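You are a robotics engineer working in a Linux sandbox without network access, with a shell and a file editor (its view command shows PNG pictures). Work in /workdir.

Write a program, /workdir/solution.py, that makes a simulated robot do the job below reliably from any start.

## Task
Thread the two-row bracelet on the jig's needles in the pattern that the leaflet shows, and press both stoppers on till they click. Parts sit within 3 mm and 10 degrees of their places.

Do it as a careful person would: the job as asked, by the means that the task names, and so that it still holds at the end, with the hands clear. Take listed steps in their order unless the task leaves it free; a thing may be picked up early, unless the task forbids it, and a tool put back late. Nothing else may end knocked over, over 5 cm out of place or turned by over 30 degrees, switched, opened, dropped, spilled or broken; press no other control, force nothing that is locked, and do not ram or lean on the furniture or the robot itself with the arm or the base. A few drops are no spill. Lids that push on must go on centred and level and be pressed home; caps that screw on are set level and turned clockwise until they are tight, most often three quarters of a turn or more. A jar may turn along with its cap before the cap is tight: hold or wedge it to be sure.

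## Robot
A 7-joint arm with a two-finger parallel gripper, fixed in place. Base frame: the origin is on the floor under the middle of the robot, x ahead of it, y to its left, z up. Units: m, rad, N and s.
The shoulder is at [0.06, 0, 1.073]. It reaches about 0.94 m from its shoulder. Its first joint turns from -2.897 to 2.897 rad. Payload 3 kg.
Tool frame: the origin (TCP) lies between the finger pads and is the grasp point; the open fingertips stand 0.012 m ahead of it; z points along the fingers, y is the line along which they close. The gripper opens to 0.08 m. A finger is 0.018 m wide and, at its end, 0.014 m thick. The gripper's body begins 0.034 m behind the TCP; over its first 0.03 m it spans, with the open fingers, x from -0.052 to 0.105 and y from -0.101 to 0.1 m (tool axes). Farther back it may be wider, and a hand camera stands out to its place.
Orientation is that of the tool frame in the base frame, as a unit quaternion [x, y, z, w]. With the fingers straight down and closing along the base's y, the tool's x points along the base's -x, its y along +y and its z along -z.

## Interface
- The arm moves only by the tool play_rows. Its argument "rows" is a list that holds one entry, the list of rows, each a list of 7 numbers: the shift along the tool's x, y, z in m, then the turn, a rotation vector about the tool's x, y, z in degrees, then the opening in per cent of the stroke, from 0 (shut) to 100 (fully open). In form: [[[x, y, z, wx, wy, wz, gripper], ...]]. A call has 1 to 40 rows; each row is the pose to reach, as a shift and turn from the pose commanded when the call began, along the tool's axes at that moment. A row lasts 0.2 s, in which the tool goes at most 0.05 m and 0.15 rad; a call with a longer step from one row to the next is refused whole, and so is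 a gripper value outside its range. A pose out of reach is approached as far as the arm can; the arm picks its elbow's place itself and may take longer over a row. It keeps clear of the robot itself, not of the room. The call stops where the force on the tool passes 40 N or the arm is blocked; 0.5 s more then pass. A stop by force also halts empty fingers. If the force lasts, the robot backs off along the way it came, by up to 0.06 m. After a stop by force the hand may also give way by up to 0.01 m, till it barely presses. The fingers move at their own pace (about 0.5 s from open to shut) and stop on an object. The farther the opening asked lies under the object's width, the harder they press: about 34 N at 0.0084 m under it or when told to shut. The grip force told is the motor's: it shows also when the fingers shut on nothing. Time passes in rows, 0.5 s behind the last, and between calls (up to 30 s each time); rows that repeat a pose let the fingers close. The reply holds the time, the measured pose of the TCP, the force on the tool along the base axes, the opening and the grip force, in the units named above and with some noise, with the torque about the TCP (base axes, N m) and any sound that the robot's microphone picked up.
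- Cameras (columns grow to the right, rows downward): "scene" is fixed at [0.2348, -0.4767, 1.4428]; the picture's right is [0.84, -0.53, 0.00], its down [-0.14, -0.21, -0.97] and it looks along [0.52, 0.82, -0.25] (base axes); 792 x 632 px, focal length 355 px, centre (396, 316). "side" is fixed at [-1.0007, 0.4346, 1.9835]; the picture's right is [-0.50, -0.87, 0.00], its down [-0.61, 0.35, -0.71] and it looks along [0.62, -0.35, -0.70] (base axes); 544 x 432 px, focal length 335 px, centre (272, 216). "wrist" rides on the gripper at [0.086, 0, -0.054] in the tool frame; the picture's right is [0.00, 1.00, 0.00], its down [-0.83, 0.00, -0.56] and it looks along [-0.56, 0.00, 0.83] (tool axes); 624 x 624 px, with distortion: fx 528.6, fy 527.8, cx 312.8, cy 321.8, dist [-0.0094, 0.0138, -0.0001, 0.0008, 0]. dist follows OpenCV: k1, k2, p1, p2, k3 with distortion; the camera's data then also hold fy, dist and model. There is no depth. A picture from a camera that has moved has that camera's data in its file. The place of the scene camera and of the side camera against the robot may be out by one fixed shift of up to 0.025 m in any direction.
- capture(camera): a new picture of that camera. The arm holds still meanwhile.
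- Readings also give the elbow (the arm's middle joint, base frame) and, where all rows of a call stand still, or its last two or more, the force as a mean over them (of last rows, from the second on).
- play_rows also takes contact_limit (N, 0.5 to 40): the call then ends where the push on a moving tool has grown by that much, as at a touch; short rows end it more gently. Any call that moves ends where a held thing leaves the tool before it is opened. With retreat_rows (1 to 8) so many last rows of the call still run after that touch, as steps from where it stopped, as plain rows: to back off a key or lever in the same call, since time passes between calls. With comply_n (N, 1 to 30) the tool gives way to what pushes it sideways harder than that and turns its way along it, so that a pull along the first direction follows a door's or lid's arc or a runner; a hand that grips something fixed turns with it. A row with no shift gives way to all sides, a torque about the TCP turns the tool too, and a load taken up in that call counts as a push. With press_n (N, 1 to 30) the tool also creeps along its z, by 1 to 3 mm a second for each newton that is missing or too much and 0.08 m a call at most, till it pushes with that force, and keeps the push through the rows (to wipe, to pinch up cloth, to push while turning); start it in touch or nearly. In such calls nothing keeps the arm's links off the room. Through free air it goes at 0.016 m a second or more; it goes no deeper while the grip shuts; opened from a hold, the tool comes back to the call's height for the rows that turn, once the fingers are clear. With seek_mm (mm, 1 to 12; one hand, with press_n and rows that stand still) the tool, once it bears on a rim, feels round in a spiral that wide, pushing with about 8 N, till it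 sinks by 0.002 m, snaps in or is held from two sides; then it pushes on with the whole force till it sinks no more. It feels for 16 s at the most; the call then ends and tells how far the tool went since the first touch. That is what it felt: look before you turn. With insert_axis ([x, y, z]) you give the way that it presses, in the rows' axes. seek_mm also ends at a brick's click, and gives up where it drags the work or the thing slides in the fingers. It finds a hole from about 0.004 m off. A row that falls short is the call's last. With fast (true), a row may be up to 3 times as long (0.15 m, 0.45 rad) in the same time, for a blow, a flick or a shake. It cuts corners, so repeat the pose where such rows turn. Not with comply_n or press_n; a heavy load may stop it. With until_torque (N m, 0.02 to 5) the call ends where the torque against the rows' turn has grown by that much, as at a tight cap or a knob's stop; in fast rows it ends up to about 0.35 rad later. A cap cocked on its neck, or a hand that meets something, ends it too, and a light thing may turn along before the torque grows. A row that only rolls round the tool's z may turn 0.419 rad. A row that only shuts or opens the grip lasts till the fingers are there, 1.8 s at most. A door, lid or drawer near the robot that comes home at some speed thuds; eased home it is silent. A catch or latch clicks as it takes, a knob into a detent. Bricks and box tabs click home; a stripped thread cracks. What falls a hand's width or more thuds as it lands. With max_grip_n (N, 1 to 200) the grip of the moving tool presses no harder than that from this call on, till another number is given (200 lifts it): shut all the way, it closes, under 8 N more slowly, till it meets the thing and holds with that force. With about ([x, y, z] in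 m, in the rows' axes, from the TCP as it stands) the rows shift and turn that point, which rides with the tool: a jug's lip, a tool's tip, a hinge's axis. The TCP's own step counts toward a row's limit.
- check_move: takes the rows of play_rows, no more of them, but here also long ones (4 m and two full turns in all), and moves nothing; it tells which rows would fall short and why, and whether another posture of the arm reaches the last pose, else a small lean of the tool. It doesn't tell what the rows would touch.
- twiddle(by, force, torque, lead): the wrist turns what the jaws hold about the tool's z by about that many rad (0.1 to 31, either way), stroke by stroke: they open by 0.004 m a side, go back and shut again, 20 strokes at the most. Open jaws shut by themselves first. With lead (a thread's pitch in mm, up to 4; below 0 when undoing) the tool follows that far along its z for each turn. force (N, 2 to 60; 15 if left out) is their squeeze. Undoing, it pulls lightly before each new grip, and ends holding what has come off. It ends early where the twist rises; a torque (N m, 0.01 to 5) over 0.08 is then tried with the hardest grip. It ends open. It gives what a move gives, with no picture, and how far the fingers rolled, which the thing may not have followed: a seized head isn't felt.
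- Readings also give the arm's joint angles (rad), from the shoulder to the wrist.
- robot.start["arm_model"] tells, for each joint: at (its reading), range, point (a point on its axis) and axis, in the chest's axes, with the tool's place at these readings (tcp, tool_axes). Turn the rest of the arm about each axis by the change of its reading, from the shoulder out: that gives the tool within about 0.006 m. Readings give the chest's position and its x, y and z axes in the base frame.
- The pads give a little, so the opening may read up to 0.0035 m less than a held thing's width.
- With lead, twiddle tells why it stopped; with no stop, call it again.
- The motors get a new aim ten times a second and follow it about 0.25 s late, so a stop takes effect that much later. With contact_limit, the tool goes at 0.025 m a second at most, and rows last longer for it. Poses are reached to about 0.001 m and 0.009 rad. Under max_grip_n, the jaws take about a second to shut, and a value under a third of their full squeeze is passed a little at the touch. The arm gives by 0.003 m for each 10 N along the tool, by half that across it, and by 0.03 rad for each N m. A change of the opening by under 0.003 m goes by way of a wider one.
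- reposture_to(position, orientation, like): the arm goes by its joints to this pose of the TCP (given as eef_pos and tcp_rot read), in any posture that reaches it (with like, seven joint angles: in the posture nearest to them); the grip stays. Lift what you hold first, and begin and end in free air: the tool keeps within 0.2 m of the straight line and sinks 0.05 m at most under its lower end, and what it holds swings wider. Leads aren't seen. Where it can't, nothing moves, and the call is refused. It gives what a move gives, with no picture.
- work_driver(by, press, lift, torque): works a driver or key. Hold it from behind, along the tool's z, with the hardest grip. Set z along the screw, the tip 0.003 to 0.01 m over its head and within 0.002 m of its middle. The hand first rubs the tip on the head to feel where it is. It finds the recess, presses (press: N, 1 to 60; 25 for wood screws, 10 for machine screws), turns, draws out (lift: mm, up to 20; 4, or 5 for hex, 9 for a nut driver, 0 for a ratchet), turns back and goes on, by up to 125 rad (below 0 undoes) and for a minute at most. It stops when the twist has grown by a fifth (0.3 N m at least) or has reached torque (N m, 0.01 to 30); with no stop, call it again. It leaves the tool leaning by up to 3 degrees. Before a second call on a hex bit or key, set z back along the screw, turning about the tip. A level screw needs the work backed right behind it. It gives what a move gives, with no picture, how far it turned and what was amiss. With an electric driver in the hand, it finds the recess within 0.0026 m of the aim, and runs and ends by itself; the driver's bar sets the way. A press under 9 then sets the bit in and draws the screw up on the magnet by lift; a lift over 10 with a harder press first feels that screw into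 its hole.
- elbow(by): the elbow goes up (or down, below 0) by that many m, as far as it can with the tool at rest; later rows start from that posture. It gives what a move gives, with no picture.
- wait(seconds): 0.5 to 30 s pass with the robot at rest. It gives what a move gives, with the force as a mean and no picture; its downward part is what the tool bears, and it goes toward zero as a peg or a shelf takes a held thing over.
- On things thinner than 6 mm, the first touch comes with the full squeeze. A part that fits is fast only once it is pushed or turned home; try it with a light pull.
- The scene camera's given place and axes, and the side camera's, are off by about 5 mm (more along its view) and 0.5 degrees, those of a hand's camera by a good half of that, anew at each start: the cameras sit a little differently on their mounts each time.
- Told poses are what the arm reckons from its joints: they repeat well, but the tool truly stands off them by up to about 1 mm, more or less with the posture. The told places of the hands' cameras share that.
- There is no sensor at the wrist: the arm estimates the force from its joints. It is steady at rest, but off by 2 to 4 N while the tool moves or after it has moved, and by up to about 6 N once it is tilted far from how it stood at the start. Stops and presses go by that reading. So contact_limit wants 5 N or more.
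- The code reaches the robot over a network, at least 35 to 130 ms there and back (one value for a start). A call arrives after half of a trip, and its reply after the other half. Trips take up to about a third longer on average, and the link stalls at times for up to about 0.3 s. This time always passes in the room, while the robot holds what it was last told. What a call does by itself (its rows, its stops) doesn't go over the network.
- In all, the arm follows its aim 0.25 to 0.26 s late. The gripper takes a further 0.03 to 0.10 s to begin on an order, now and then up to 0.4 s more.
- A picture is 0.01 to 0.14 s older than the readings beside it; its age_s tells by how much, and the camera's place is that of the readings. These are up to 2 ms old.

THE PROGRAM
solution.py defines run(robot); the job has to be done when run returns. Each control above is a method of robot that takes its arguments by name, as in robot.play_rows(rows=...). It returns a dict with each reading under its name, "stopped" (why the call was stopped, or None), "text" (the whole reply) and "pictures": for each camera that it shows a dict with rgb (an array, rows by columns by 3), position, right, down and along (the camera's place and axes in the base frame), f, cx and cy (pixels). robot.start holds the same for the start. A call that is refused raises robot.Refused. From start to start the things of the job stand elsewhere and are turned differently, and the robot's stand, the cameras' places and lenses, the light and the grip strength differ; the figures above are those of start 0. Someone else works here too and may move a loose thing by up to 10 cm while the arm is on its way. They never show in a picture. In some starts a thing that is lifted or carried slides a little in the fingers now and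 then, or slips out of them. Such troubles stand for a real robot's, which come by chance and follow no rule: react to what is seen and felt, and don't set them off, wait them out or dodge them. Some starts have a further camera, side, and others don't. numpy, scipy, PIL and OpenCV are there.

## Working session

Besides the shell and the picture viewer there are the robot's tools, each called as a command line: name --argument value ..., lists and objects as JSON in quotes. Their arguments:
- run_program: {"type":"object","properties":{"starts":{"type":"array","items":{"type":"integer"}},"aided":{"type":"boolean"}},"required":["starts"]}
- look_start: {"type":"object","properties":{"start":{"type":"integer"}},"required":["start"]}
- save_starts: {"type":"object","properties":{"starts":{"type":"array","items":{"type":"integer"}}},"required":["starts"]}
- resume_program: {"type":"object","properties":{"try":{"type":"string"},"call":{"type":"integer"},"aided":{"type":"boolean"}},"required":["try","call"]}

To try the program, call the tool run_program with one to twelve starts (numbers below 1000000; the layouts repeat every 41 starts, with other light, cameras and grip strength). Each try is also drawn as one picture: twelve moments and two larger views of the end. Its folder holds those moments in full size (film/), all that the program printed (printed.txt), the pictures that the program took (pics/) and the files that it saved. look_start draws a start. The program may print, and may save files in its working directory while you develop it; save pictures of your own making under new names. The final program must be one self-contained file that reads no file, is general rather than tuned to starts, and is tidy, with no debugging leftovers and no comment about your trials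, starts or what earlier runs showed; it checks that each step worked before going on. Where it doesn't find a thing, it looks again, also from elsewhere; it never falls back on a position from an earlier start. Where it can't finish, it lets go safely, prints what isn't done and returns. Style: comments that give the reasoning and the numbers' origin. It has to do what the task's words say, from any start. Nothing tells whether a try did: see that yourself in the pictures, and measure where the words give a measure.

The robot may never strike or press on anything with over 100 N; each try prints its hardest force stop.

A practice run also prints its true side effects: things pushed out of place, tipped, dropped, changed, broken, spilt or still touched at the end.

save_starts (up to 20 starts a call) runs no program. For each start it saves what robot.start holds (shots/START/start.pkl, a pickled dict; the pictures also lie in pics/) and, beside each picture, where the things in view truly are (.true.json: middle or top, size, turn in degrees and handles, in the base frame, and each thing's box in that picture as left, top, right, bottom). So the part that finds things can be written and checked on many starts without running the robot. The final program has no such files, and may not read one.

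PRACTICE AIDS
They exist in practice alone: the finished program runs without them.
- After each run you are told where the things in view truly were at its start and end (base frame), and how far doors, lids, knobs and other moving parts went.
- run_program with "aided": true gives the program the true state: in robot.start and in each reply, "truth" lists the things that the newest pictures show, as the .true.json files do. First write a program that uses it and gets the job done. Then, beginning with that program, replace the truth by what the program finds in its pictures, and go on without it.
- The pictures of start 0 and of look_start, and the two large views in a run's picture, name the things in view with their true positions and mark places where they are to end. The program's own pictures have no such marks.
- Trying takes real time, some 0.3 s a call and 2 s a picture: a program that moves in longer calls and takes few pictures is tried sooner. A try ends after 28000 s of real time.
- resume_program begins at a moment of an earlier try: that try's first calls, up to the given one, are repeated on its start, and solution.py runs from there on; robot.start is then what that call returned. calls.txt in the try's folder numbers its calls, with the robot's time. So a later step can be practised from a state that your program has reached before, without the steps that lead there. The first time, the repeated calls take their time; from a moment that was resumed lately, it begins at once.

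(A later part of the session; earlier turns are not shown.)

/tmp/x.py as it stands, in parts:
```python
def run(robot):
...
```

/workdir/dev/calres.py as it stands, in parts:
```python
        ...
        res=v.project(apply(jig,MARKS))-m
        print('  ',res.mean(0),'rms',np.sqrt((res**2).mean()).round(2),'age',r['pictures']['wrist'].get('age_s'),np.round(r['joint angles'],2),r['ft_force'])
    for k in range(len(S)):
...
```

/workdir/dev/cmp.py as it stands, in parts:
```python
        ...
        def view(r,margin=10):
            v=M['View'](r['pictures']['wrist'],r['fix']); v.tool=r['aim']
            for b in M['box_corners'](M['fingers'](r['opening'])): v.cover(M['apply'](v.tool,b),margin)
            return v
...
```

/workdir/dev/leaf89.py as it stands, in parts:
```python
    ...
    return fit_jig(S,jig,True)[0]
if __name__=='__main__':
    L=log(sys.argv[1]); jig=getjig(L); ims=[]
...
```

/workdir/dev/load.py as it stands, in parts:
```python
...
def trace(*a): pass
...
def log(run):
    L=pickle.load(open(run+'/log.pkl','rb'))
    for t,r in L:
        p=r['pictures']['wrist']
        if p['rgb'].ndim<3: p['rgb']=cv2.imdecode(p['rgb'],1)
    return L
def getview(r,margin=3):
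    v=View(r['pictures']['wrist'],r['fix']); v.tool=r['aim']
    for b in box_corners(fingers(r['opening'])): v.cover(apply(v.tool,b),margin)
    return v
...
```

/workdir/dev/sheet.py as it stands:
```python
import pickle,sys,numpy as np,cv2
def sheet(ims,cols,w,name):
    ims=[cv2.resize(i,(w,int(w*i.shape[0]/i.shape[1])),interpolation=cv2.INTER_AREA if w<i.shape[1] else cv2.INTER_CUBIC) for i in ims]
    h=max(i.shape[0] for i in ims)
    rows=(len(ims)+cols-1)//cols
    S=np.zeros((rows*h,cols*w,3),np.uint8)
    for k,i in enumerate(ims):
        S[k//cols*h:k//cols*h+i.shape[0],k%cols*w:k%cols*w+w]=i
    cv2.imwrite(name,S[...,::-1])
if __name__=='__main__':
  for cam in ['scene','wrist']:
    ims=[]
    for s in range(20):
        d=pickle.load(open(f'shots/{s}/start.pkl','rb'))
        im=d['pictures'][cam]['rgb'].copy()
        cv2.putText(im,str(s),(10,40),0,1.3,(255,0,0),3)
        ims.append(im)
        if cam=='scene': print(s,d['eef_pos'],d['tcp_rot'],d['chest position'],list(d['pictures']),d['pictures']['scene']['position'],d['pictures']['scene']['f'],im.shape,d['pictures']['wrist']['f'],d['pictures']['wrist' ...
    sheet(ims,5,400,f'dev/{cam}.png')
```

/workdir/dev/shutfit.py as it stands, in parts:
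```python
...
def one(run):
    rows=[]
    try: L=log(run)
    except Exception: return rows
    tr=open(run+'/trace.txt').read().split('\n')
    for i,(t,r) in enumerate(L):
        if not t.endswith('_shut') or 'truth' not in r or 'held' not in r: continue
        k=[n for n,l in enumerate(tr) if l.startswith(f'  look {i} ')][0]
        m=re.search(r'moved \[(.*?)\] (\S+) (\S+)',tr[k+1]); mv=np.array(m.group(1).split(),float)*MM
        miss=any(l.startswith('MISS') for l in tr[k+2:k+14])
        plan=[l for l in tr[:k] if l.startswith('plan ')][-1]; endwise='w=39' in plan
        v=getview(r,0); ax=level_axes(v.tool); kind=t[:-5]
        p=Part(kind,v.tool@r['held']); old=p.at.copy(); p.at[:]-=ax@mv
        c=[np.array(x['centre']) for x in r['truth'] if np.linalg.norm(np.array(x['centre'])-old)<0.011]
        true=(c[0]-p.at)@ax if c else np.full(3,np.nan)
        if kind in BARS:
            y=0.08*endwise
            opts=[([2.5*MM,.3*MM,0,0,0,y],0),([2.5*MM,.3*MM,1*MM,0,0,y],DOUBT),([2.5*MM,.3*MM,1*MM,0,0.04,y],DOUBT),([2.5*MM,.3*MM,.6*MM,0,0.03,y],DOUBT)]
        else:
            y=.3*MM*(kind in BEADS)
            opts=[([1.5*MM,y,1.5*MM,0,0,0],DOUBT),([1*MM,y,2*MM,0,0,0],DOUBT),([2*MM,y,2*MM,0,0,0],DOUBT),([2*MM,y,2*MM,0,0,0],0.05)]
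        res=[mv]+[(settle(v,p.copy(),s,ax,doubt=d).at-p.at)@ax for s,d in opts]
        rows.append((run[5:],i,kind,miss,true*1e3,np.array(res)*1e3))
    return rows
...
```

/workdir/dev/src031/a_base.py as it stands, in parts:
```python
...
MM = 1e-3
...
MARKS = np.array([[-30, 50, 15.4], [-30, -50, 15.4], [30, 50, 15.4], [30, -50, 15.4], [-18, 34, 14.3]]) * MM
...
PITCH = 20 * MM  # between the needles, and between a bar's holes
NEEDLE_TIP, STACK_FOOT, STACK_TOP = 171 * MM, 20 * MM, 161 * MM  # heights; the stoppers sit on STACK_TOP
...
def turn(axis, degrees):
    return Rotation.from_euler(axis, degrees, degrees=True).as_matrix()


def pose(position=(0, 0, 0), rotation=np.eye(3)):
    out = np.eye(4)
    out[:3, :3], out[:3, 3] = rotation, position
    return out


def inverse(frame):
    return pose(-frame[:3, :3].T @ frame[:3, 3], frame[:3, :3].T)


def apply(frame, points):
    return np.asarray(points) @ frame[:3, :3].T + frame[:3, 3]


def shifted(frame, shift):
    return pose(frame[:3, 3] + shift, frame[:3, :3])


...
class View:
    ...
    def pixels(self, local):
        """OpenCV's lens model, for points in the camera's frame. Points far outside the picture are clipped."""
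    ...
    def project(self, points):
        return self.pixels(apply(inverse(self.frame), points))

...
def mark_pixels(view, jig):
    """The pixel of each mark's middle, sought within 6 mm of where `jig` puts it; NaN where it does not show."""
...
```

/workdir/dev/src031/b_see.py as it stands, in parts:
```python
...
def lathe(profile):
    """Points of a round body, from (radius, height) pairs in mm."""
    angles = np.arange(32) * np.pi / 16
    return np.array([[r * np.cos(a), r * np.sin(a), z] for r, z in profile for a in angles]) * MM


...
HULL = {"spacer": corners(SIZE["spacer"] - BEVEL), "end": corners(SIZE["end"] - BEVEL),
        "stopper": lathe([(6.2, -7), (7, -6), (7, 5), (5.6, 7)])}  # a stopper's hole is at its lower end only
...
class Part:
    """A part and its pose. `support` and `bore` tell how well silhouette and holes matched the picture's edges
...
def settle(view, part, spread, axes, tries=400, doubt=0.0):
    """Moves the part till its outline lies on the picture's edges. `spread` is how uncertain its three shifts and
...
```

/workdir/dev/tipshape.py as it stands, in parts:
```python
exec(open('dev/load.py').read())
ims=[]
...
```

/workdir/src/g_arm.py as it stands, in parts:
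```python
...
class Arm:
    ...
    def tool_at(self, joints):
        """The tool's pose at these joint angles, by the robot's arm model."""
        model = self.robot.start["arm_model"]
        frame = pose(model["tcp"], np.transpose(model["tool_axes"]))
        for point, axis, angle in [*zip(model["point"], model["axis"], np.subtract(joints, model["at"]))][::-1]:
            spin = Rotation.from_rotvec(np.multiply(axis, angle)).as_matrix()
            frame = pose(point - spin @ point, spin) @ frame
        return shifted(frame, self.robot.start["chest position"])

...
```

View /workdir/dev/a.png

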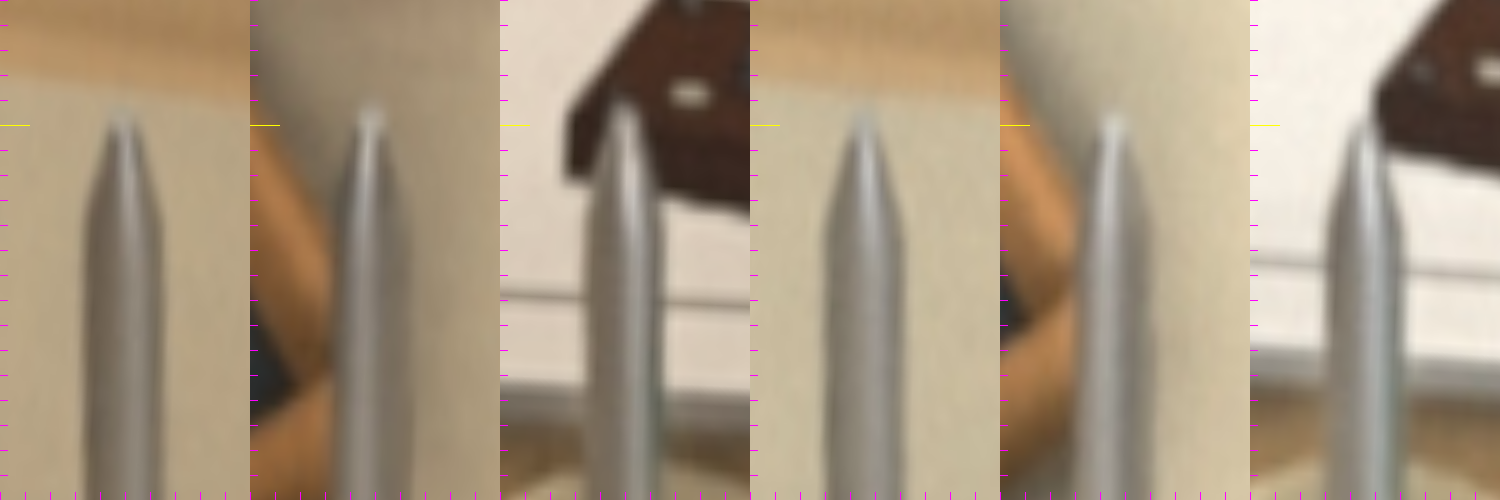

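```bash
cd /workdir && cat > dev/tipfit.py <<'E'
exec(open('dev/load.py').read())
from multiprocessing import Pool
HULL['needle']=lathe([(1.5,-13),(1.5,-4.8),(0.45,0),(0.25,0.35)])
TIPS=np.array([[0,y,NEEDLE_TIP] for y in (-PITCH/2,PITCH/2)])
def tip_pixels(view,jig):
    out=np.full((2,2),np.nan); sup=[]
    for i,tip in enumerate(TIPS):
        p=Part('needle',jig@pose(tip)); p.holes=[]
        settle(view,p,[0.9*MM,0.9*MM,0,0,0,0],view.frame[:3,:3])
        sup.append(p.support)
        if p.support>0.35: out[i]=view.project(p.at)
    return out,sup
model=pickle.load(open('shots/0/start.pkl','rb')); chest=np.array(model['chest position']); model=model['arm_model']
def tool_at(joints):
    frame = pose(model["tcp"], np.transpose(model["tool_axes"]))
    for point, axis, angle in [*zip(model["point"], model["axis"], np.subtract(joints, model["at"]))][::-1]:
        spin = Rotation.from_rotvec(np.multiply(axis, angle)).as_matrix()
        frame = pose(point - spin @ point, spin) @ frame
    return shifted(frame, chest)
ALL=np.r_[MARKS,TIPS]
def fit(S,jig,mode,z=None):
    def unpack(x):
        j=jig@pose(x[:3],turn('z',np.degrees(x[3])))
        if z: j[2,3]=z
        return j,pose(x[4:7],Rotation.from_rotvec(x[7:10]).as_matrix())
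    def cams(x,fix):
        for v,m,q,tool in S:
            if mode=='joints': c=tool_at(q+np.r_[0,x[10:15],0])@inverse(tool_at(q))
            elif mode=='tilt':
                R=Rotation.from_rotvec([*x[10:12],0]).as_matrix(); c=pose(tool[:3,3]-R@tool[:3,3],R)
            else: c=np.eye(4)
            yield c@v.told@fix
    def res(x):
        j,fix=unpack(x)
        return np.array([v.pixels(apply(inverse(c)@j,ALL))-m for c,(v,m,_,_) in zip(cams(x,fix),S)])
    def misses(x):
        r=res(x); return np.r_[r[np.isfinite(r)],0.4*x[4:7]/(4*MM),0.4*x[7:10]/0.008,0.4*x[10:]/0.006,x[2]*0.1]
    f=least_squares(misses,np.zeros(15),x_scale=MM,loss='soft_l1',f_scale=0.7)
    return *unpack(f.x),f.x,res(f.x)
def load(run):
    L=log(run); jig=L[0][1]['jig']; fix=[r for t,r in L if t=='leaf'][0]['fix']; S=[]; sups=[]
    for r in [r for t,r in L if t=='cal'][-9:]:
        v=getview({**r,'fix':fix}); t,s=tip_pixels(v,jig); sups.append(s)
        S.append((v,np.r_[mark_pixels(v,jig),t],np.array(r['joint angles']),r['aim']))
    return jig,fix,S,np.array(sups)
def one(run):
    try: jig,fix,S,sups=load(run)
    except Exception as e: return None
    out=f'{run[5:]:13s} z0={jig[2,3]*1e3:.1f} sup={np.median(sups):.2f},{sups.min():.2f}'
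    for mode in ('none','tilt','joints'):
        j,f,x,r=fit(S,jig,mode)
        rms=lambda a:np.sqrt(np.nanmean(a**2))
        out+=f' | {mode} m={rms(r[:,:5]):.2f} t={rms(r[:,5:]):.2f} z={j[2,3]*1e3:.1f} d={(j[:2,3]-jig[:2,3])*1e3}'+(f' e={x[10:12]*1e3}' if mode=='tilt' else f' q={(x[10:]*1e3).round(1)}' if mode=='joints' else '')
    return out
if __name__=='__main__':
    with Pool(6) as p:
        for o in p.imap(one,sys.argv[1:]):
            if o: print(o)
E
python dev/tipfit.py runs/045_* runs/032_start6[1236] runs/030_start5[01] runs/040_start{98,150,89} runs/044_start86
```

```text
045_start124  z0=740.8 sup=0.68,0.55 | none m=0.66 t=3.43 z=740.7 d=[0.19 0.12] | tilt m=0.57 t=3.35 z=740.9 d=[0.62 0.56] e=[ 2.95 -2.83] | joints m=0.52 t=3.22 z=743.4 d=[-0.34  8.17] q=[-5.  15.   0.2  1.4  1.8]
045_start125  z0=739.3 sup=0.69,0.47 | none m=0.25 t=3.79 z=739.5 d=[-0.    0.01] | tilt m=0.25 t=3.79 z=739.6 d=[-0.07  0.05] e=[0.27 0.41] | joints m=0.23 t=3.76 z=741.1 d=[-0.42  0.45] q=[-0.9  1.  -1.4  0.2  2.5]
045_start126  z0=740.2 sup=0.65,0.57 | none m=0.41 t=5.33 z=740.1 d=[0.08 0.03] | tilt m=0.40 t=5.23 z=740.2 d=[0.19 0.21] e=[ 1.1  -0.91] | joints m=0.35 t=5.16 z=739.2 d=[0.29 4.45] q=[ 1.6  7.3 -1.   0.3 -1.2]
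045_start127  z0=735.9 sup=0.68,0.52 | none m=0.72 t=2.76 z=737.0 d=[-0.33 -0.22] | tilt m=0.58 t=2.41 z=737.3 d=[-1.1  -0.67] e=[-3.09  4.87] | joints m=0.35 t=2.23 z=740.4 d=[-4.89  2.51] q=[ 3.4  9.3 -5.3 -0.6  8.9]
045_start128  z0=740.2 sup=0.67,0.61 | none m=0.47 t=1.80 z=740.2 d=[0.08 0.06] | tilt m=0.43 t=1.76 z=740.3 d=[0.16 0.31] e=[ 1.86 -0.62] | joints m=0.39 t=1.61 z=742.8 d=[ 2.3  -1.34] q=[-1.1 -4.9 -3.3  1.7  2.9]
045_start129  z0=740.3 sup=0.69,0.55 | none m=0.33 t=1.07 z=740.4 d=[ 0.03 -0.04] | tilt m=0.32 t=1.08 z=740.3 d=[ 0.04 -0.13] e=[-0.73 -0.06] | joints m=0.31 t=0.97 z=741.4 d=[ 6.2  -1.53] q=[  4.9 -10.4  -8.1  -1.    3. ]
045_start130  z0=740.5 sup=0.67,0.52 | none m=0.38 t=2.57 z=741.2 d=[ 0.03 -0.03] | tilt m=0.37 t=2.60 z=741.1 d=[ 0.07 -0.12] e=[-0.65 -0.29] | joints m=0.35 t=2.62 z=741.6 d=[0.06 0.55] q=[-1.9  0.9  1.7 -1.3 -0.2]
045_start131  z0=740.7 sup=0.68,0.50 | none m=0.33 t=5.22 z=740.8 d=[0.05 0.02] | tilt m=0.31 t=5.19 z=740.8 d=[0.17 0.05] e=[ 0.25 -0.77] | joints m=0.30 t=5.16 z=742.9 d=[ 3.38 -0.67] q=[-0.5 -6.3 -2.5 -0.7  2.5]
045_start132  z0=741.0 sup=0.68,0.57 | none m=0.39 t=2.36 z=741.0 d=[0.12 0.02] | tilt m=0.36 t=2.32 z=741.1 d=[0.37 0.11] e=[ 0.63 -1.65] | joints m=0.36 t=2.28 z=743.6 d=[ 0.38 -1.2 ] q=[-2.1 -2.5 -2.3  0.4  3.1]
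045_start133  z0=740.6 sup=0.71,0.49 | none m=0.40 t=2.21 z=740.7 d=[ 0.08 -0.  ] | tilt m=0.38 t=2.21 z=740.6 d=[ 0.19 -0.03] e=[-0.14 -0.84] | joints m=0.38 t=2.17 z=743.0 d=[ 0.32 -1.12] q=[-2.7 -2.3 -0.6 -0.   2.4]
045_start134  z0=740.6 sup=0.68,0.55 | none m=0.46 t=2.77 z=741.0 d=[0.11 0.04] | tilt m=0.43 t=2.78 z=740.9 d=[0.29 0.08] e=[ 0.38 -1.42] | joints m=0.43 t=2.73 z=743.4 d=[ 0.73 -0.26] q=[-2.4 -0.8 -1.6 -0.5  3. ]
045_start135  z0=740.7 sup=0.68,0.57 | none m=0.27 t=1.28 z=741.0 d=[ 0.05 -0.01] | tilt m=0.26 t=1.29 z=741.0 d=[ 0.13 -0.02] e=[-0.03 -0.59] | joints m=0.27 t=1.28 z=743.3 d=[0.5  0.44] q=[-1.7  1.  -1.9 -0.1  3. ]
032_start61   z0=741.6 sup=0.67,0.57 | none m=0.58 t=1.50 z=741.4 d=[ 0.19 -0.1 ] | tilt m=0.48 t=1.26 z=741.2 d=[ 0.71 -0.46] e=[-2.38 -3.21] | joints m=0.46 t=1.16 z=741.2 d=[1.55 0.39] q=[ 0.4  1.7 -2.7 -4.1  0.5]
032_start62   z0=740.7 sup=0.70,0.60 | none m=0.38 t=3.11 z=740.6 d=[ 0.04 -0.09] | tilt m=0.36 t=3.08 z=740.5 d=[ 0.08 -0.29] e=[-1.39 -0.28] | joints m=0.37 t=3.03 z=740.4 d=[-0.27  3.47] q=[ 1.1  8.  -2.7 -1.2  1.3]
032_start63   z0=740.5 sup=0.65,0.45 | none m=0.48 t=4.02 z=740.7 d=[ 0.03 -0.05] | tilt m=0.47 t=4.01 z=740.6 d=[ 0.08 -0.11] e=[-0.41 -0.34] | joints m=0.45 t=3.99 z=741.8 d=[ 0.26 -1.97] q=[-0.3 -3.8 -0.7  0.6  1.7]
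032_start66   z0=741.1 sup=0.69,0.57 | none m=0.38 t=1.82 z=741.2 d=[0.16 0.07] | tilt m=0.32 t=1.79 z=741.2 d=[0.41 0.14] e=[ 0.72 -1.92] | joints m=0.32 t=1.79 z=742.0 d=[ 0.28 -1.27] q=[-3.1 -2.3  2.  -0.5 -0.8]
030_start50   z0=741.3 sup=0.70,0.54 | none m=0.43 t=4.06 z=741.5 d=[-0.    0.01] | tilt m=0.42 t=4.04 z=741.6 d=[0.07 0.03] e=[ 0.14 -0.52] | joints m=0.41 t=4.03 z=743.2 d=[0.46 0.25] q=[-0.8  0.6 -2.1  0.1  3.1]
030_start51   z0=741.8 sup=0.70,0.47 | none m=0.39 t=1.62 z=742.0 d=[ 0.05 -0.05] | tilt m=0.38 t=1.60 z=741.8 d=[ 0.13 -0.23] e=[-1.18 -0.46] | joints m=0.33 t=1.53 z=744.0 d=[ 0.69 -0.53] q=[-1.4 -0.4 -2.2 -2.   2.8]
040_start98   z0=738.9 sup=0.72,0.56 | none m=0.33 t=1.13 z=739.5 d=[-0.05 -0.09] | tilt m=0.32 t=1.11 z=739.4 d=[-0.08 -0.2 ] e=[-0.88  0.27] | joints m=0.30 t=1.10 z=740.1 d=[ 0.11 -3.4 ] q=[-0.6 -5.8  0.6  0.6  1.1]
040_start150  z0=741.7 sup=0.69,0.47 | none m=0.51 t=2.88 z=742.0 d=[ 0.06 -0.14] | tilt m=0.41 t=2.90 z=741.7 d=[ 0.17 -0.59] e=[-3.01 -0.78] | joints m=0.41 t=2.90 z=741.6 d=[ 0.65 -1.09] q=[ 0.2 -0.3 -1.3 -2.4 -0.8]
040_start89   z0=741.2 sup=0.71,0.59 | none m=0.38 t=2.25 z=741.2 d=[-0.04 -0.07] | tilt m=0.36 t=2.28 z=741.1 d=[-0.14 -0.28] e=[-1.4   0.84] | joints m=0.35 t=2.22 z=743.1 d=[-1.67 -2.35] q=[-0.8 -4.7 -2.3 -1.6  2.6]
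044_start86   z0=740.7 sup=0.71,0.51 | none m=0.32 t=3.73 z=740.6 d=[0.   0.01] | tilt m=0.31 t=3.72 z=740.7 d=[-0.11  0.05] e=[0.25 0.69] | joints m=0.31 t=3.58 z=743.3 d=[-0.48  1.8 ] q=[ 0.9  2.8 -5.1  0.2  4.7]
```

```bash
cd /workdir && cat > dev/tipres.py <<'E'
exec(open('dev/tipfit.py').read().replace("__name__=='__main__'","0"))
ims=[]
for run in sys.argv[1:]:
    jig,fix,S,sups=load(run); j,f,x,r=fit(S,jig,'tilt')
    print(run)
    for k,(v,m,_,_) in enumerate(S):
        print('  ',k,r[k,5],r[k,6],sups[k])
        c=np.round(np.nanmean(m[5:],0)).astype(int); R=55;kk=3.2
        im=cv2.getRectSubPix(v.rgb.astype(np.uint8),(2*R,2*R),(c[0]-.5,c[1]-.5)); im=cv2.resize(im,None,fx=kk,fy=kk,interpolation=cv2.INTER_CUBIC)
        for p in m[5:]:
            if np.isfinite(p[0]): q=(p-(c-R)+.5)*kk-.5; cv2.circle(im,(int(q[0]*16),int(q[1]*16)),30,(255,0,255),-1,cv2.LINE_AA,4)
        cv2.putText(im,f'{run[5:]} {k}',(2,12),0,.45,(255,255,0),1); ims.append(im)
sheet(ims,6,280,'dev/a.png')
E
python dev/tipres.py runs/045_start126 runs/045_start127
```

```text
runs/045_start126
   0 [ 0.26 -0.61] [-0.09 -0.44] [0.65 0.69]
   1 [ 0.75 -2.31] [ 0.2  -2.13] [0.7  0.66]
   2 [0.01 8.44] [ 1.08 10.59] [0.63 0.64]
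   3 [-0.7  -2.24] [ 0.39 -0.77] [0.62 0.66]
   4 [1.1  1.36] [-1.18 13.55] [0.57 0.62]
   5 [-1.44 -0.38] [-1.94 -1.16] [0.73 0.65]
   6 [ 0.12 12.03] [-0.53 19.51] [0.71 0.63]
   7 [0.18 1.14] [ 0.01 -0.3 ] [0.85 0.87]
   8 [0.55 7.78] [-0.31 -0.6 ] [0.64 0.78]
runs/045_start127
   0 [0.15 0.67] [-0.27  0.38] [0.77 0.71]
   1 [ 0.09 -0.24] [-0.24 -0.95] [0.65 0.65]
   2 [ 0.25 -0.39] [-0.22  2.55] [0.52 0.73]
   3 [-0.35 -0.47] [0.24 0.75] [0.69 0.61]
   4 [ 0.48 -0.75] [ 0.62 -1.07] [0.66 0.61]
   5 [0.12 2.29] [-0.71  0.58] [0.72 0.57]
   6 [ 0.58 -3.38] [-0.71 12.83] [0.69 0.66]
   7 [-0.79  3.11] [-1.32  1.47] [0.81 0.87]
   8 [ 0.1  -0.06] [ 0.76 -0.06] [0.53 0.79]
```

View /workdir/dev/a.png

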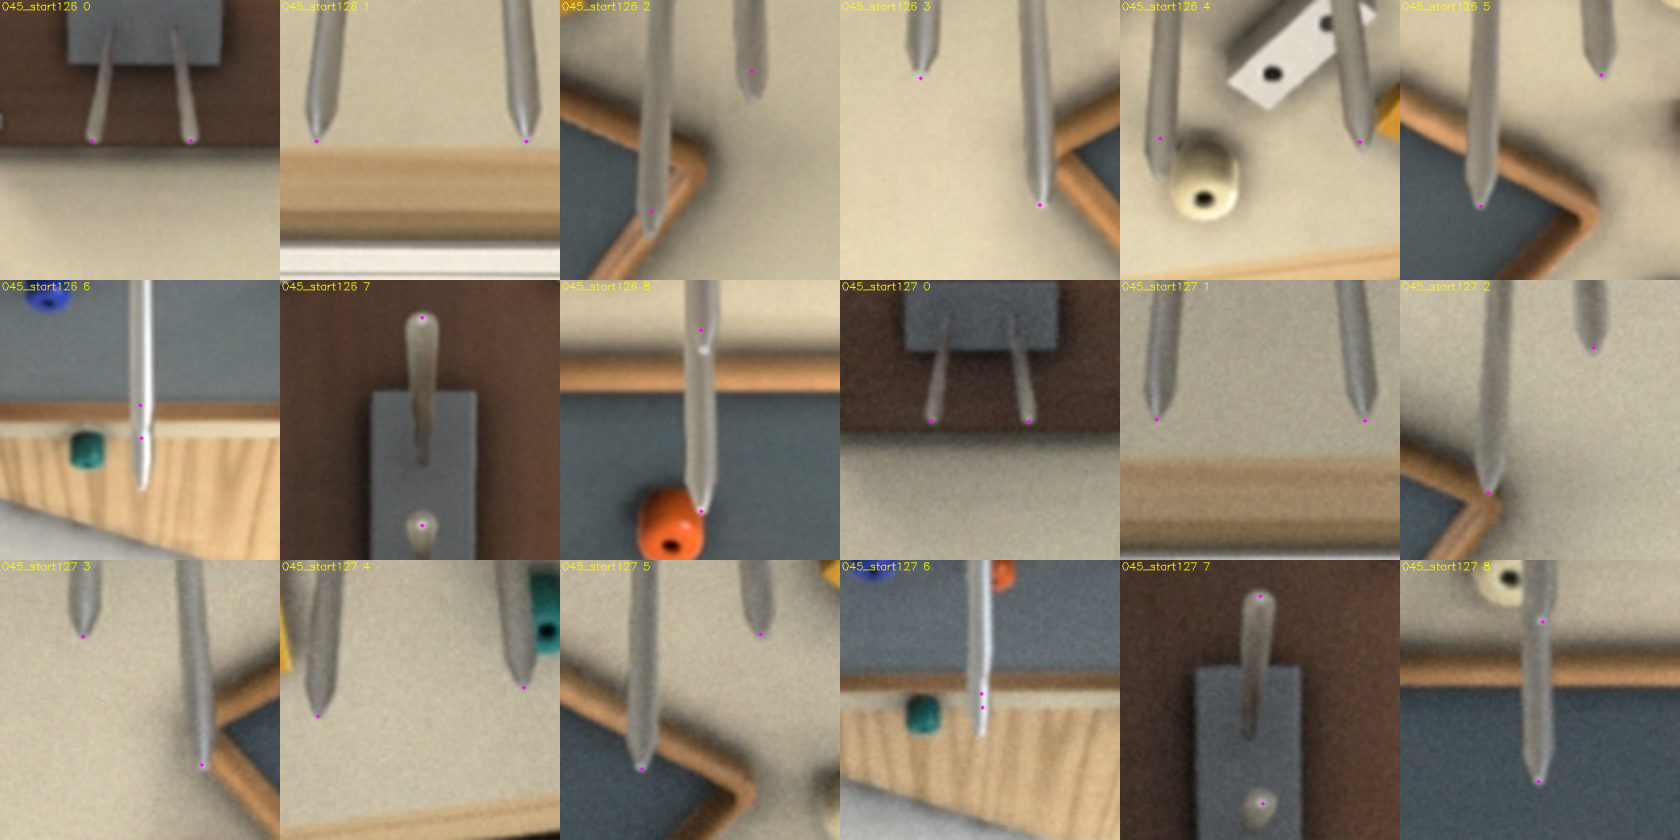

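```bash
cd /workdir && cp -r src dev/src046 && cat > dev/tipfit2.py <<'E'
exec(open('dev/load.py').read())
from multiprocessing import Pool
import os
LEN=float(os.environ.get('LEN',13)); SH=float(os.environ.get('SH',4.8)); DB=float(os.environ.get('DB',0)); SP=float(os.environ.get('SP',1.2)); LOSS=os.environ.get('LOSS','soft_l1')
HULL['needle']=lathe([(1.5,-LEN),(1.5,-SH),(0.45,0),(0.25,0.35)])
TIPS=np.array([[0,y,NEEDLE_TIP] for y in (-PITCH/2,PITCH/2)])
ALL=np.r_[MARKS,TIPS]
def tip_pixels(view,jig):
    out=[]
    for tip in TIPS:
        p=Part('needle',jig@pose(tip)); p.holes=[]
        settle(view,p,[SP*MM,SP*MM,0,0,0,0],view.frame[:3,:3],doubt=DB)
        out.append(view.project(p.at) if p.support>0.35 else [np.nan]*2)
    return out
def fit(S,jig):
    spread=np.array([.1,.1,0,.1]+[4*MM]*3+[0.008]*3+[0.005]*2)
    def unpack(x):
        x=x*spread
        return jig@pose(x[:3],turn('z',np.degrees(x[3]))),pose(x[4:7],Rotation.from_rotvec(x[7:10]).as_matrix()),Rotation.from_rotvec([*x[10:],0]).as_matrix()
    def res(x):
        j,fix,R=unpack(x)
        return [v.pixels(apply(inverse(pose(v.tool[:3,3]-R@v.tool[:3,3],R)@v.told@fix)@j,ALL[:len(m)]))-m for v,m in S]
    def misses(x):
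        r=np.concatenate(res(x)); return np.r_[r[np.isfinite(r)],0.4*x]
    f=least_squares(misses,np.zeros(12),loss=LOSS,f_scale=0.7)
    return *unpack(f.x)[:2],f.x*spread,np.array(res(f.x))
def one(run):
    try:
        L=log(run); jig0=L[0][1]['jig']; fix0=[r for t,r in L if t=='leaf'][0]['fix']
    except Exception: return None
    V=[getview({**r,'fix':fix0}) for t,r in L if t=='cal'][-9:]
    V=[V[i] for i in (1,2,3,4,5,8)]
    S=[(v,mark_pixels(v,jig0)) for v in V]
    jig,fix,x,r=fit(S,jig0)
    for v in V: v.frame=v.told@fix
    S=[(v,np.r_[mark_pixels(v,jig),tip_pixels(v,jig)]) for v in V]
    jig,fix,x,r=fit(S,jig)
    # where a point at the TCP is now seen against before, in tool axes
    v=V[0]; mount=inverse(v.tool)@v.told
    def near(f): return apply(mount@f@inverse(fix0)@inverse(mount),[0,0,0.005])-[0,0,0.005]
    a=fit([S[i] for i in (0,2,3)],jig); b=fit([S[i] for i in (1,4,5)],jig)
    return run[5:],(jig[:2,3]-jig0[:2,3])*1e3,near(fix)*1e3,x[10:]*1e3,r,np.r_[(a[0][:2,3]-b[0][:2,3]),near(a[1])-near(b[1])]*1e3
if __name__=='__main__':
    with Pool(6) as p: R=[o for o in p.map(one,sys.argv[1:]) if o]
    if os.environ.get('V'):
        for n,d,nr,e,r,h in R: print(f'{n:13s} d={d} near={nr} e={e.round(1)} m={np.sqrt(np.nanmean(r[:,:5]**2)):.2f} tu={np.sqrt(np.nanmean(r[:,5:,0]**2)):.2f} half={h}')
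    r=np.array([o[4] for o in R]); tv=r[:,:,5:,1]
    print(len(R),'d std',np.std([o[1] for o in R],0),'near',np.mean([o[2] for o in R],0),np.std([o[2] for o in R],0),'half',np.std([o[5] for o in R],0),'nan',np.isnan(tv).mean().round(2),'out',(abs(tv)>3).mean((0,2)),'mad',np.nanmedian(abs(tv)).round(2))
E
V=1 python dev/tipfit2.py runs/045_* runs/032_start6[1236] runs/030_start5[01] runs/040_start{98,150,89} runs/044_start*
```

```text
045_start124  d=[0.7  0.57] near=[-0.02 -0.15  0.07] e=[ 2.7 -3.4] m=0.60 tu=0.58 half=[-0.1   0.21  0.51  0.19 -0.4 ]
045_start125  d=[-0.02  0.04] near=[-0.07 -0.27 -0.03] e=[0.1 0. ] m=0.23 tu=0.68 half=[ 0.17  0.05  0.16 -0.25 -0.34]
045_start126  d=[0.21 0.14] near=[-0.4  -0.5  -0.14] e=[ 0.7 -1. ] m=0.38 tu=0.91 half=[ 1.75 -1.48  1.78 -0.23  0.04]
045_start127  d=[-1.16 -0.66] near=[-0.49  0.9  -0.01] e=[-3.4  5.4] m=0.41 tu=0.39 half=[-0.11 -0.03  0.52  0.06 -0.14]
045_start128  d=[0.16 0.3 ] near=[ 0.32 -0.08  0.09] e=[ 1.4 -0.7] m=0.44 tu=0.41 half=[-0.09  0.05 -0.13  0.09  0.07]
045_start129  d=[ 0.07 -0.15] near=[ 0.38 -0.35  0.04] e=[-0.7 -0.4] m=0.34 tu=0.61 half=[ 0.41 -0.    0.29 -0.    0.31]
045_start130  d=[ 0.1  -0.12] near=[-0.73  0.11 -0.1 ] e=[-0.6 -0.5] m=0.36 tu=1.38 half=[-0.55 -1.33  1.71 -0.08 -0.02]
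045_start131  d=[0.17 0.09] near=[-0.15 -0.01 -0.03] e=[ 0.3 -0.7] m=0.32 tu=0.50 half=[ 0.06  0.24  0.14  0.11 -0.2 ]
045_start132  d=[0.48 0.  ] near=[-0.06  0.08 -0.05] e=[ 0.  -2.1] m=0.40 tu=0.58 half=[-0.06  0.21  0.27  0.2  -0.04]
045_start133  d=[ 0.18 -0.05] near=[-0.15 -0.18 -0.04] e=[-0.  -0.8] m=0.44 tu=0.45 half=[ 0.01 -0.12  0.28 -0.04 -0.2 ]
045_start134  d=[0.31 0.07] near=[-0.45  0.11 -0.07] e=[ 0.2 -1.6] m=0.48 tu=0.34 half=[-0.06  0.06  0.32 -0.02 -0.21]
045_start135  d=[0.11 0.  ] near=[ 0.02 -0.14  0.03] e=[ 0.  -0.6] m=0.31 tu=0.46 half=[ 0.36 -0.42  0.83 -0.02  0.01]
032_start61   d=[ 0.75 -0.45] near=[ 0.11  0.12 -0.09] e=[-2.  -3.6] m=0.52 tu=0.39 half=[-0.23 -0.05  0.15  0.15 -0.33]
032_start62   d=[ 0.01 -0.25] near=[ 0.11 -0.32 -0.05] e=[-1.3 -0.2] m=0.38 tu=0.67 half=[ 0.3   0.17  0.37 -0.03 -0.42]
032_start63   d=[ 0.08 -0.14] near=[-0.33 -0.86 -0.11] e=[-0.6 -0.2] m=0.51 tu=0.99 half=[ 0.59 -0.02 -0.35 -0.11  0.07]
032_start66   d=[0.48 0.16] near=[-0.21 -0.06  0.04] e=[ 0.7 -2.3] m=0.35 tu=0.74 half=[ 0.29  0.03  0.27  0.03 -0.2 ]
030_start50   d=[ 0.01 -0.08] near=[-0.49  0.03 -0.03] e=[-0.4  0. ] m=0.46 tu=0.47 half=[-0.14 -0.07  0.3   0.24 -0.24]
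030_start51   d=[ 0.16 -0.23] near=[0.19 0.13 0.06] e=[-1.  -0.8] m=0.44 tu=0.49 half=[ 0.16 -0.13  0.57 -0.07 -0.1 ]
040_start98   d=[-0.08 -0.21] near=[-0.53 -0.01 -0.1 ] e=[-1.   0.5] m=0.29 tu=0.17 half=[-0.19 -0.    0.07  0.04  0.43]
040_start150  d=[ 0.17 -0.55] near=[-0.69  0.01 -0.36] e=[-2.5 -1. ] m=0.41 tu=0.60 half=[-0.09 -0.49 -0.04  0.03 -0.21]
040_start89   d=[-0.1  -0.29] near=[ 0.13 -0.23 -0.15] e=[-1.5  0.5] m=0.40 tu=0.66 half=[ 0.13 -0.54  0.3  -0.06  0.27]
044_start100  d=[-0.18 -0.36] near=[ 0.07  0.14 -0.09] e=[-1.8  0.9] m=0.49 tu=1.12 half=[ 0.54 -0.13  0.66 -0.05 -0.06]
044_start101  d=[ 0.13 -0.07] near=[ 0.16 -0.15  0.03] e=[-0.2 -0.5] m=0.31 tu=0.47 half=[-0.03 -0.35  0.02 -0.09 -0.02]
044_start103  d=[-0.02  0.07] near=[ 0.01  0.06 -0.04] e=[ 0.7 -0.2] m=0.37 tu=0.53 half=[ 0.25 -0.68  0.76  0.07  0.07]
044_start104  d=[ 0.12 -0.  ] near=[ 0.01 -0.27 -0.  ] e=[-0.  -0.6] m=0.46 tu=0.34 half=[ 0.2  -0.15  0.18 -0.06 -0.35]
044_start105  d=[0.42 0.  ] near=[-0.4  -0.32 -0.11] e=[-0.  -2.1] m=0.46 tu=0.79 half=[ 0.11 -0.28  0.51 -0.23 -0.31]
044_start106  d=[-0.03  0.34] near=[-0.09 -0.05 -0.13] e=[1.8 0.1] m=0.44 tu=0.45 half=[ 0.22 -0.11  0.39 -0.07 -0.02]
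044_start107  d=[0.56 0.05] near=[0.25 0.15 0.09] e=[ 0.2 -3. ] m=0.60 tu=1.12 half=[ 1.49  0.03 -0.44 -0.24 -0.6 ]
044_start108  d=[ 0.13 -0.1 ] near=[-0.15 -0.13 -0.12] e=[-0.6 -0.7] m=0.41 tu=0.69 half=[ 0.19 -0.33  0.27  0.13 -0.18]
044_start109  d=[ 0.12 -0.02] near=[ 0.2  -0.38  0.04] e=[-0.2 -0.5] m=0.42 tu=0.53 half=[-0.26 -0.43  0.41  0.    0.13]
044_start123  d=[0.12 0.15] near=[-0.26 -0.13  0.07] e=[ 0.8 -0.6] m=0.34 tu=0.44 half=[-0.33  0.01  0.11 -0.04 -0.14]
044_start86   d=[-0.08  0.03] near=[0.17 0.03 0.1 ] e=[0.2 0.3] m=0.32 tu=0.54 half=[-0.04  0.22  0.25  0.12 -0.12]
044_start99   d=[0.15 0.25] near=[-0.13 -0.11 -0.02] e=[ 1.2 -0.7] m=0.45 tu=0.35 half=[-0.01 -0.25  0.16 -0.04  0.1 ]
33 d std [0.32 0.25] near [-0.11 -0.09 -0.04] [0.28 0.27 0.09] half [0.45 0.38 0.44 0.12 0.22] nan 0.0 out [0.   0.2  0.23 0.15 0.06 0.12] mad 0.58
```

```bash
cd /workdir && cat > dev/midcheck.py <<'E'
exec(open('dev/tipfit2.py').read().replace("__name__=='__main__'","0"))
def two(run):
    o=one(run)
    if not o: return
    ys=[float(re.findall(r'-?\d+\.\d*',l)[1]) for l in open(run+'/trace.txt') if l.startswith('shut')]
    if len(ys)>10: return run[5:],o[2][1],np.median(ys),np.std(ys)
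with Pool(6) as p: R=[o for o in p.map(two,sys.argv[1:]) if o]
for o in R: print('%s %.2f %.2f %.2f'%o, end=' | ')
a=np.array([o[1:] for o in R]); print(); print(np.corrcoef(a[:,0],a[:,1])[0,1],a[:,1].mean(),a[:,1].std(),(a[:,0]+a[:,1]).mean(),(a[:,0]+a[:,1]).std())
E
python dev/midcheck.py runs/045_* runs/032_start6[1236] runs/030_start5[01] runs/040_start{98,150,89} runs/044_start*
R="runs/045_* runs/040_start* runs/044_start*"
for e in "LEN=13" "LEN=8" "LEN=6" "LEN=8 DB=0.015" "LEN=8 SH=5.5" "LEN=8 SH=4.2" "LEN=8 LOSS=cauchy"; do echo $e; env $e python dev/tipfit2.py $R; done
```

```text
045_start124 -0.15 0.17 0.10 | 045_start125 -0.27 0.30 0.08 | 045_start126 -0.50 0.71 0.10 | 045_start128 -0.08 0.23 0.11 | 045_start129 -0.35 0.35 0.11 | 045_start130 0.11 -0.18 0.10 | 045_start131 -0.01 0.41 0.09 | 045_start132 0.08 0.02 0.13 | 045_start133 -0.18 0.40 0.11 | 045_start134 0.11 0.08 0.12 | 045_start135 -0.14 0.36 0.07 | 032_start61 0.12 0.30 0.12 | 032_start62 -0.32 0.55 0.13 | 032_start63 -0.86 1.04 0.10 | 032_start66 -0.06 0.11 0.11 | 030_start50 0.03 0.24 0.09 | 030_start51 0.13 -0.02 0.08 | 040_start98 -0.01 0.43 0.10 | 040_start150 0.01 0.32 0.09 | 040_start89 -0.23 0.41 0.10 | 044_start100 0.14 -0.02 0.08 | 044_start101 -0.15 0.39 0.10 | 044_start103 0.06 0.03 0.09 | 044_start104 -0.27 0.43 0.11 | 044_start105 -0.32 0.23 0.09 | 044_start106 -0.05 0.41 0.09 | 044_start107 0.15 -0.09 0.05 | 044_start108 -0.13 0.29 0.12 | 044_start109 -0.38 0.47 0.08 | 044_start123 -0.13 0.31 0.10 | 044_start86 0.03 -0.10 0.09 | 044_start99 -0.11 0.23 0.11 | 
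-0.8359670817401724 0.2753125 0.24354458491978423 0.15874761815099275 0.13417676235381204
LEN=13
35 d std [0.28 0.24] near [-0.14 -0.03 -0.04] [0.27 0.27 0.1 ] half [0.57 0.42 0.48 0.13 0.21] nan 0.0 out [0.   0.29 0.16 0.16 0.04 0.14] mad 0.63
LEN=8
35 d std [0.27 0.24] near [-0.14 -0.03 -0.04] [0.29 0.27 0.09] half [0.33 0.29 0.4  0.12 0.22] nan 0.0 out [0.   0.23 0.23 0.16 0.03 0.16] mad 0.57
LEN=6
35 d std [0.27 0.26] near [-0.22 -0.01 -0.06] [0.29 0.26 0.09] half [0.32 0.25 0.36 0.14 0.21] nan 0.0 out [0.04 0.14 0.16 0.11 0.03 0.13] mad 0.66
LEN=8 DB=0.015
35 d std [0.28 0.23] near [-0.11 -0.03 -0.03] [0.29 0.26 0.08] half [0.28 0.27 0.31 0.12 0.17] nan 0.0 out [0.   0.21 0.17 0.1  0.01 0.09] mad 0.5
LEN=8 SH=5.5
35 d std [0.29 0.27] near [-0.12 -0.02 -0.03] [0.39 0.28 0.1 ] half [0.48 0.3  0.53 0.14 0.24] nan 0.0 out [0.07 0.21 0.21 0.21 0.03 0.16] mad 0.88
LEN=8 SH=4.2
35 d std [0.26 0.23] near [-0.24 -0.03 -0.08] [0.29 0.27 0.09] half [0.26 0.27 0.29 0.09 0.21] nan 0.0 out [0.   0.19 0.23 0.09 0.01 0.17] mad 0.56
LEN=8 LOSS=cauchy
35 d std [0.28 0.25] near [-0.07 -0.04 -0.02] [0.28 0.27 0.08] half [0.31 0.33 0.52 0.2  0.18] nan 0.0 out [0.01 0.26 0.24 0.16 0.03 0.16] mad 0.5
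```

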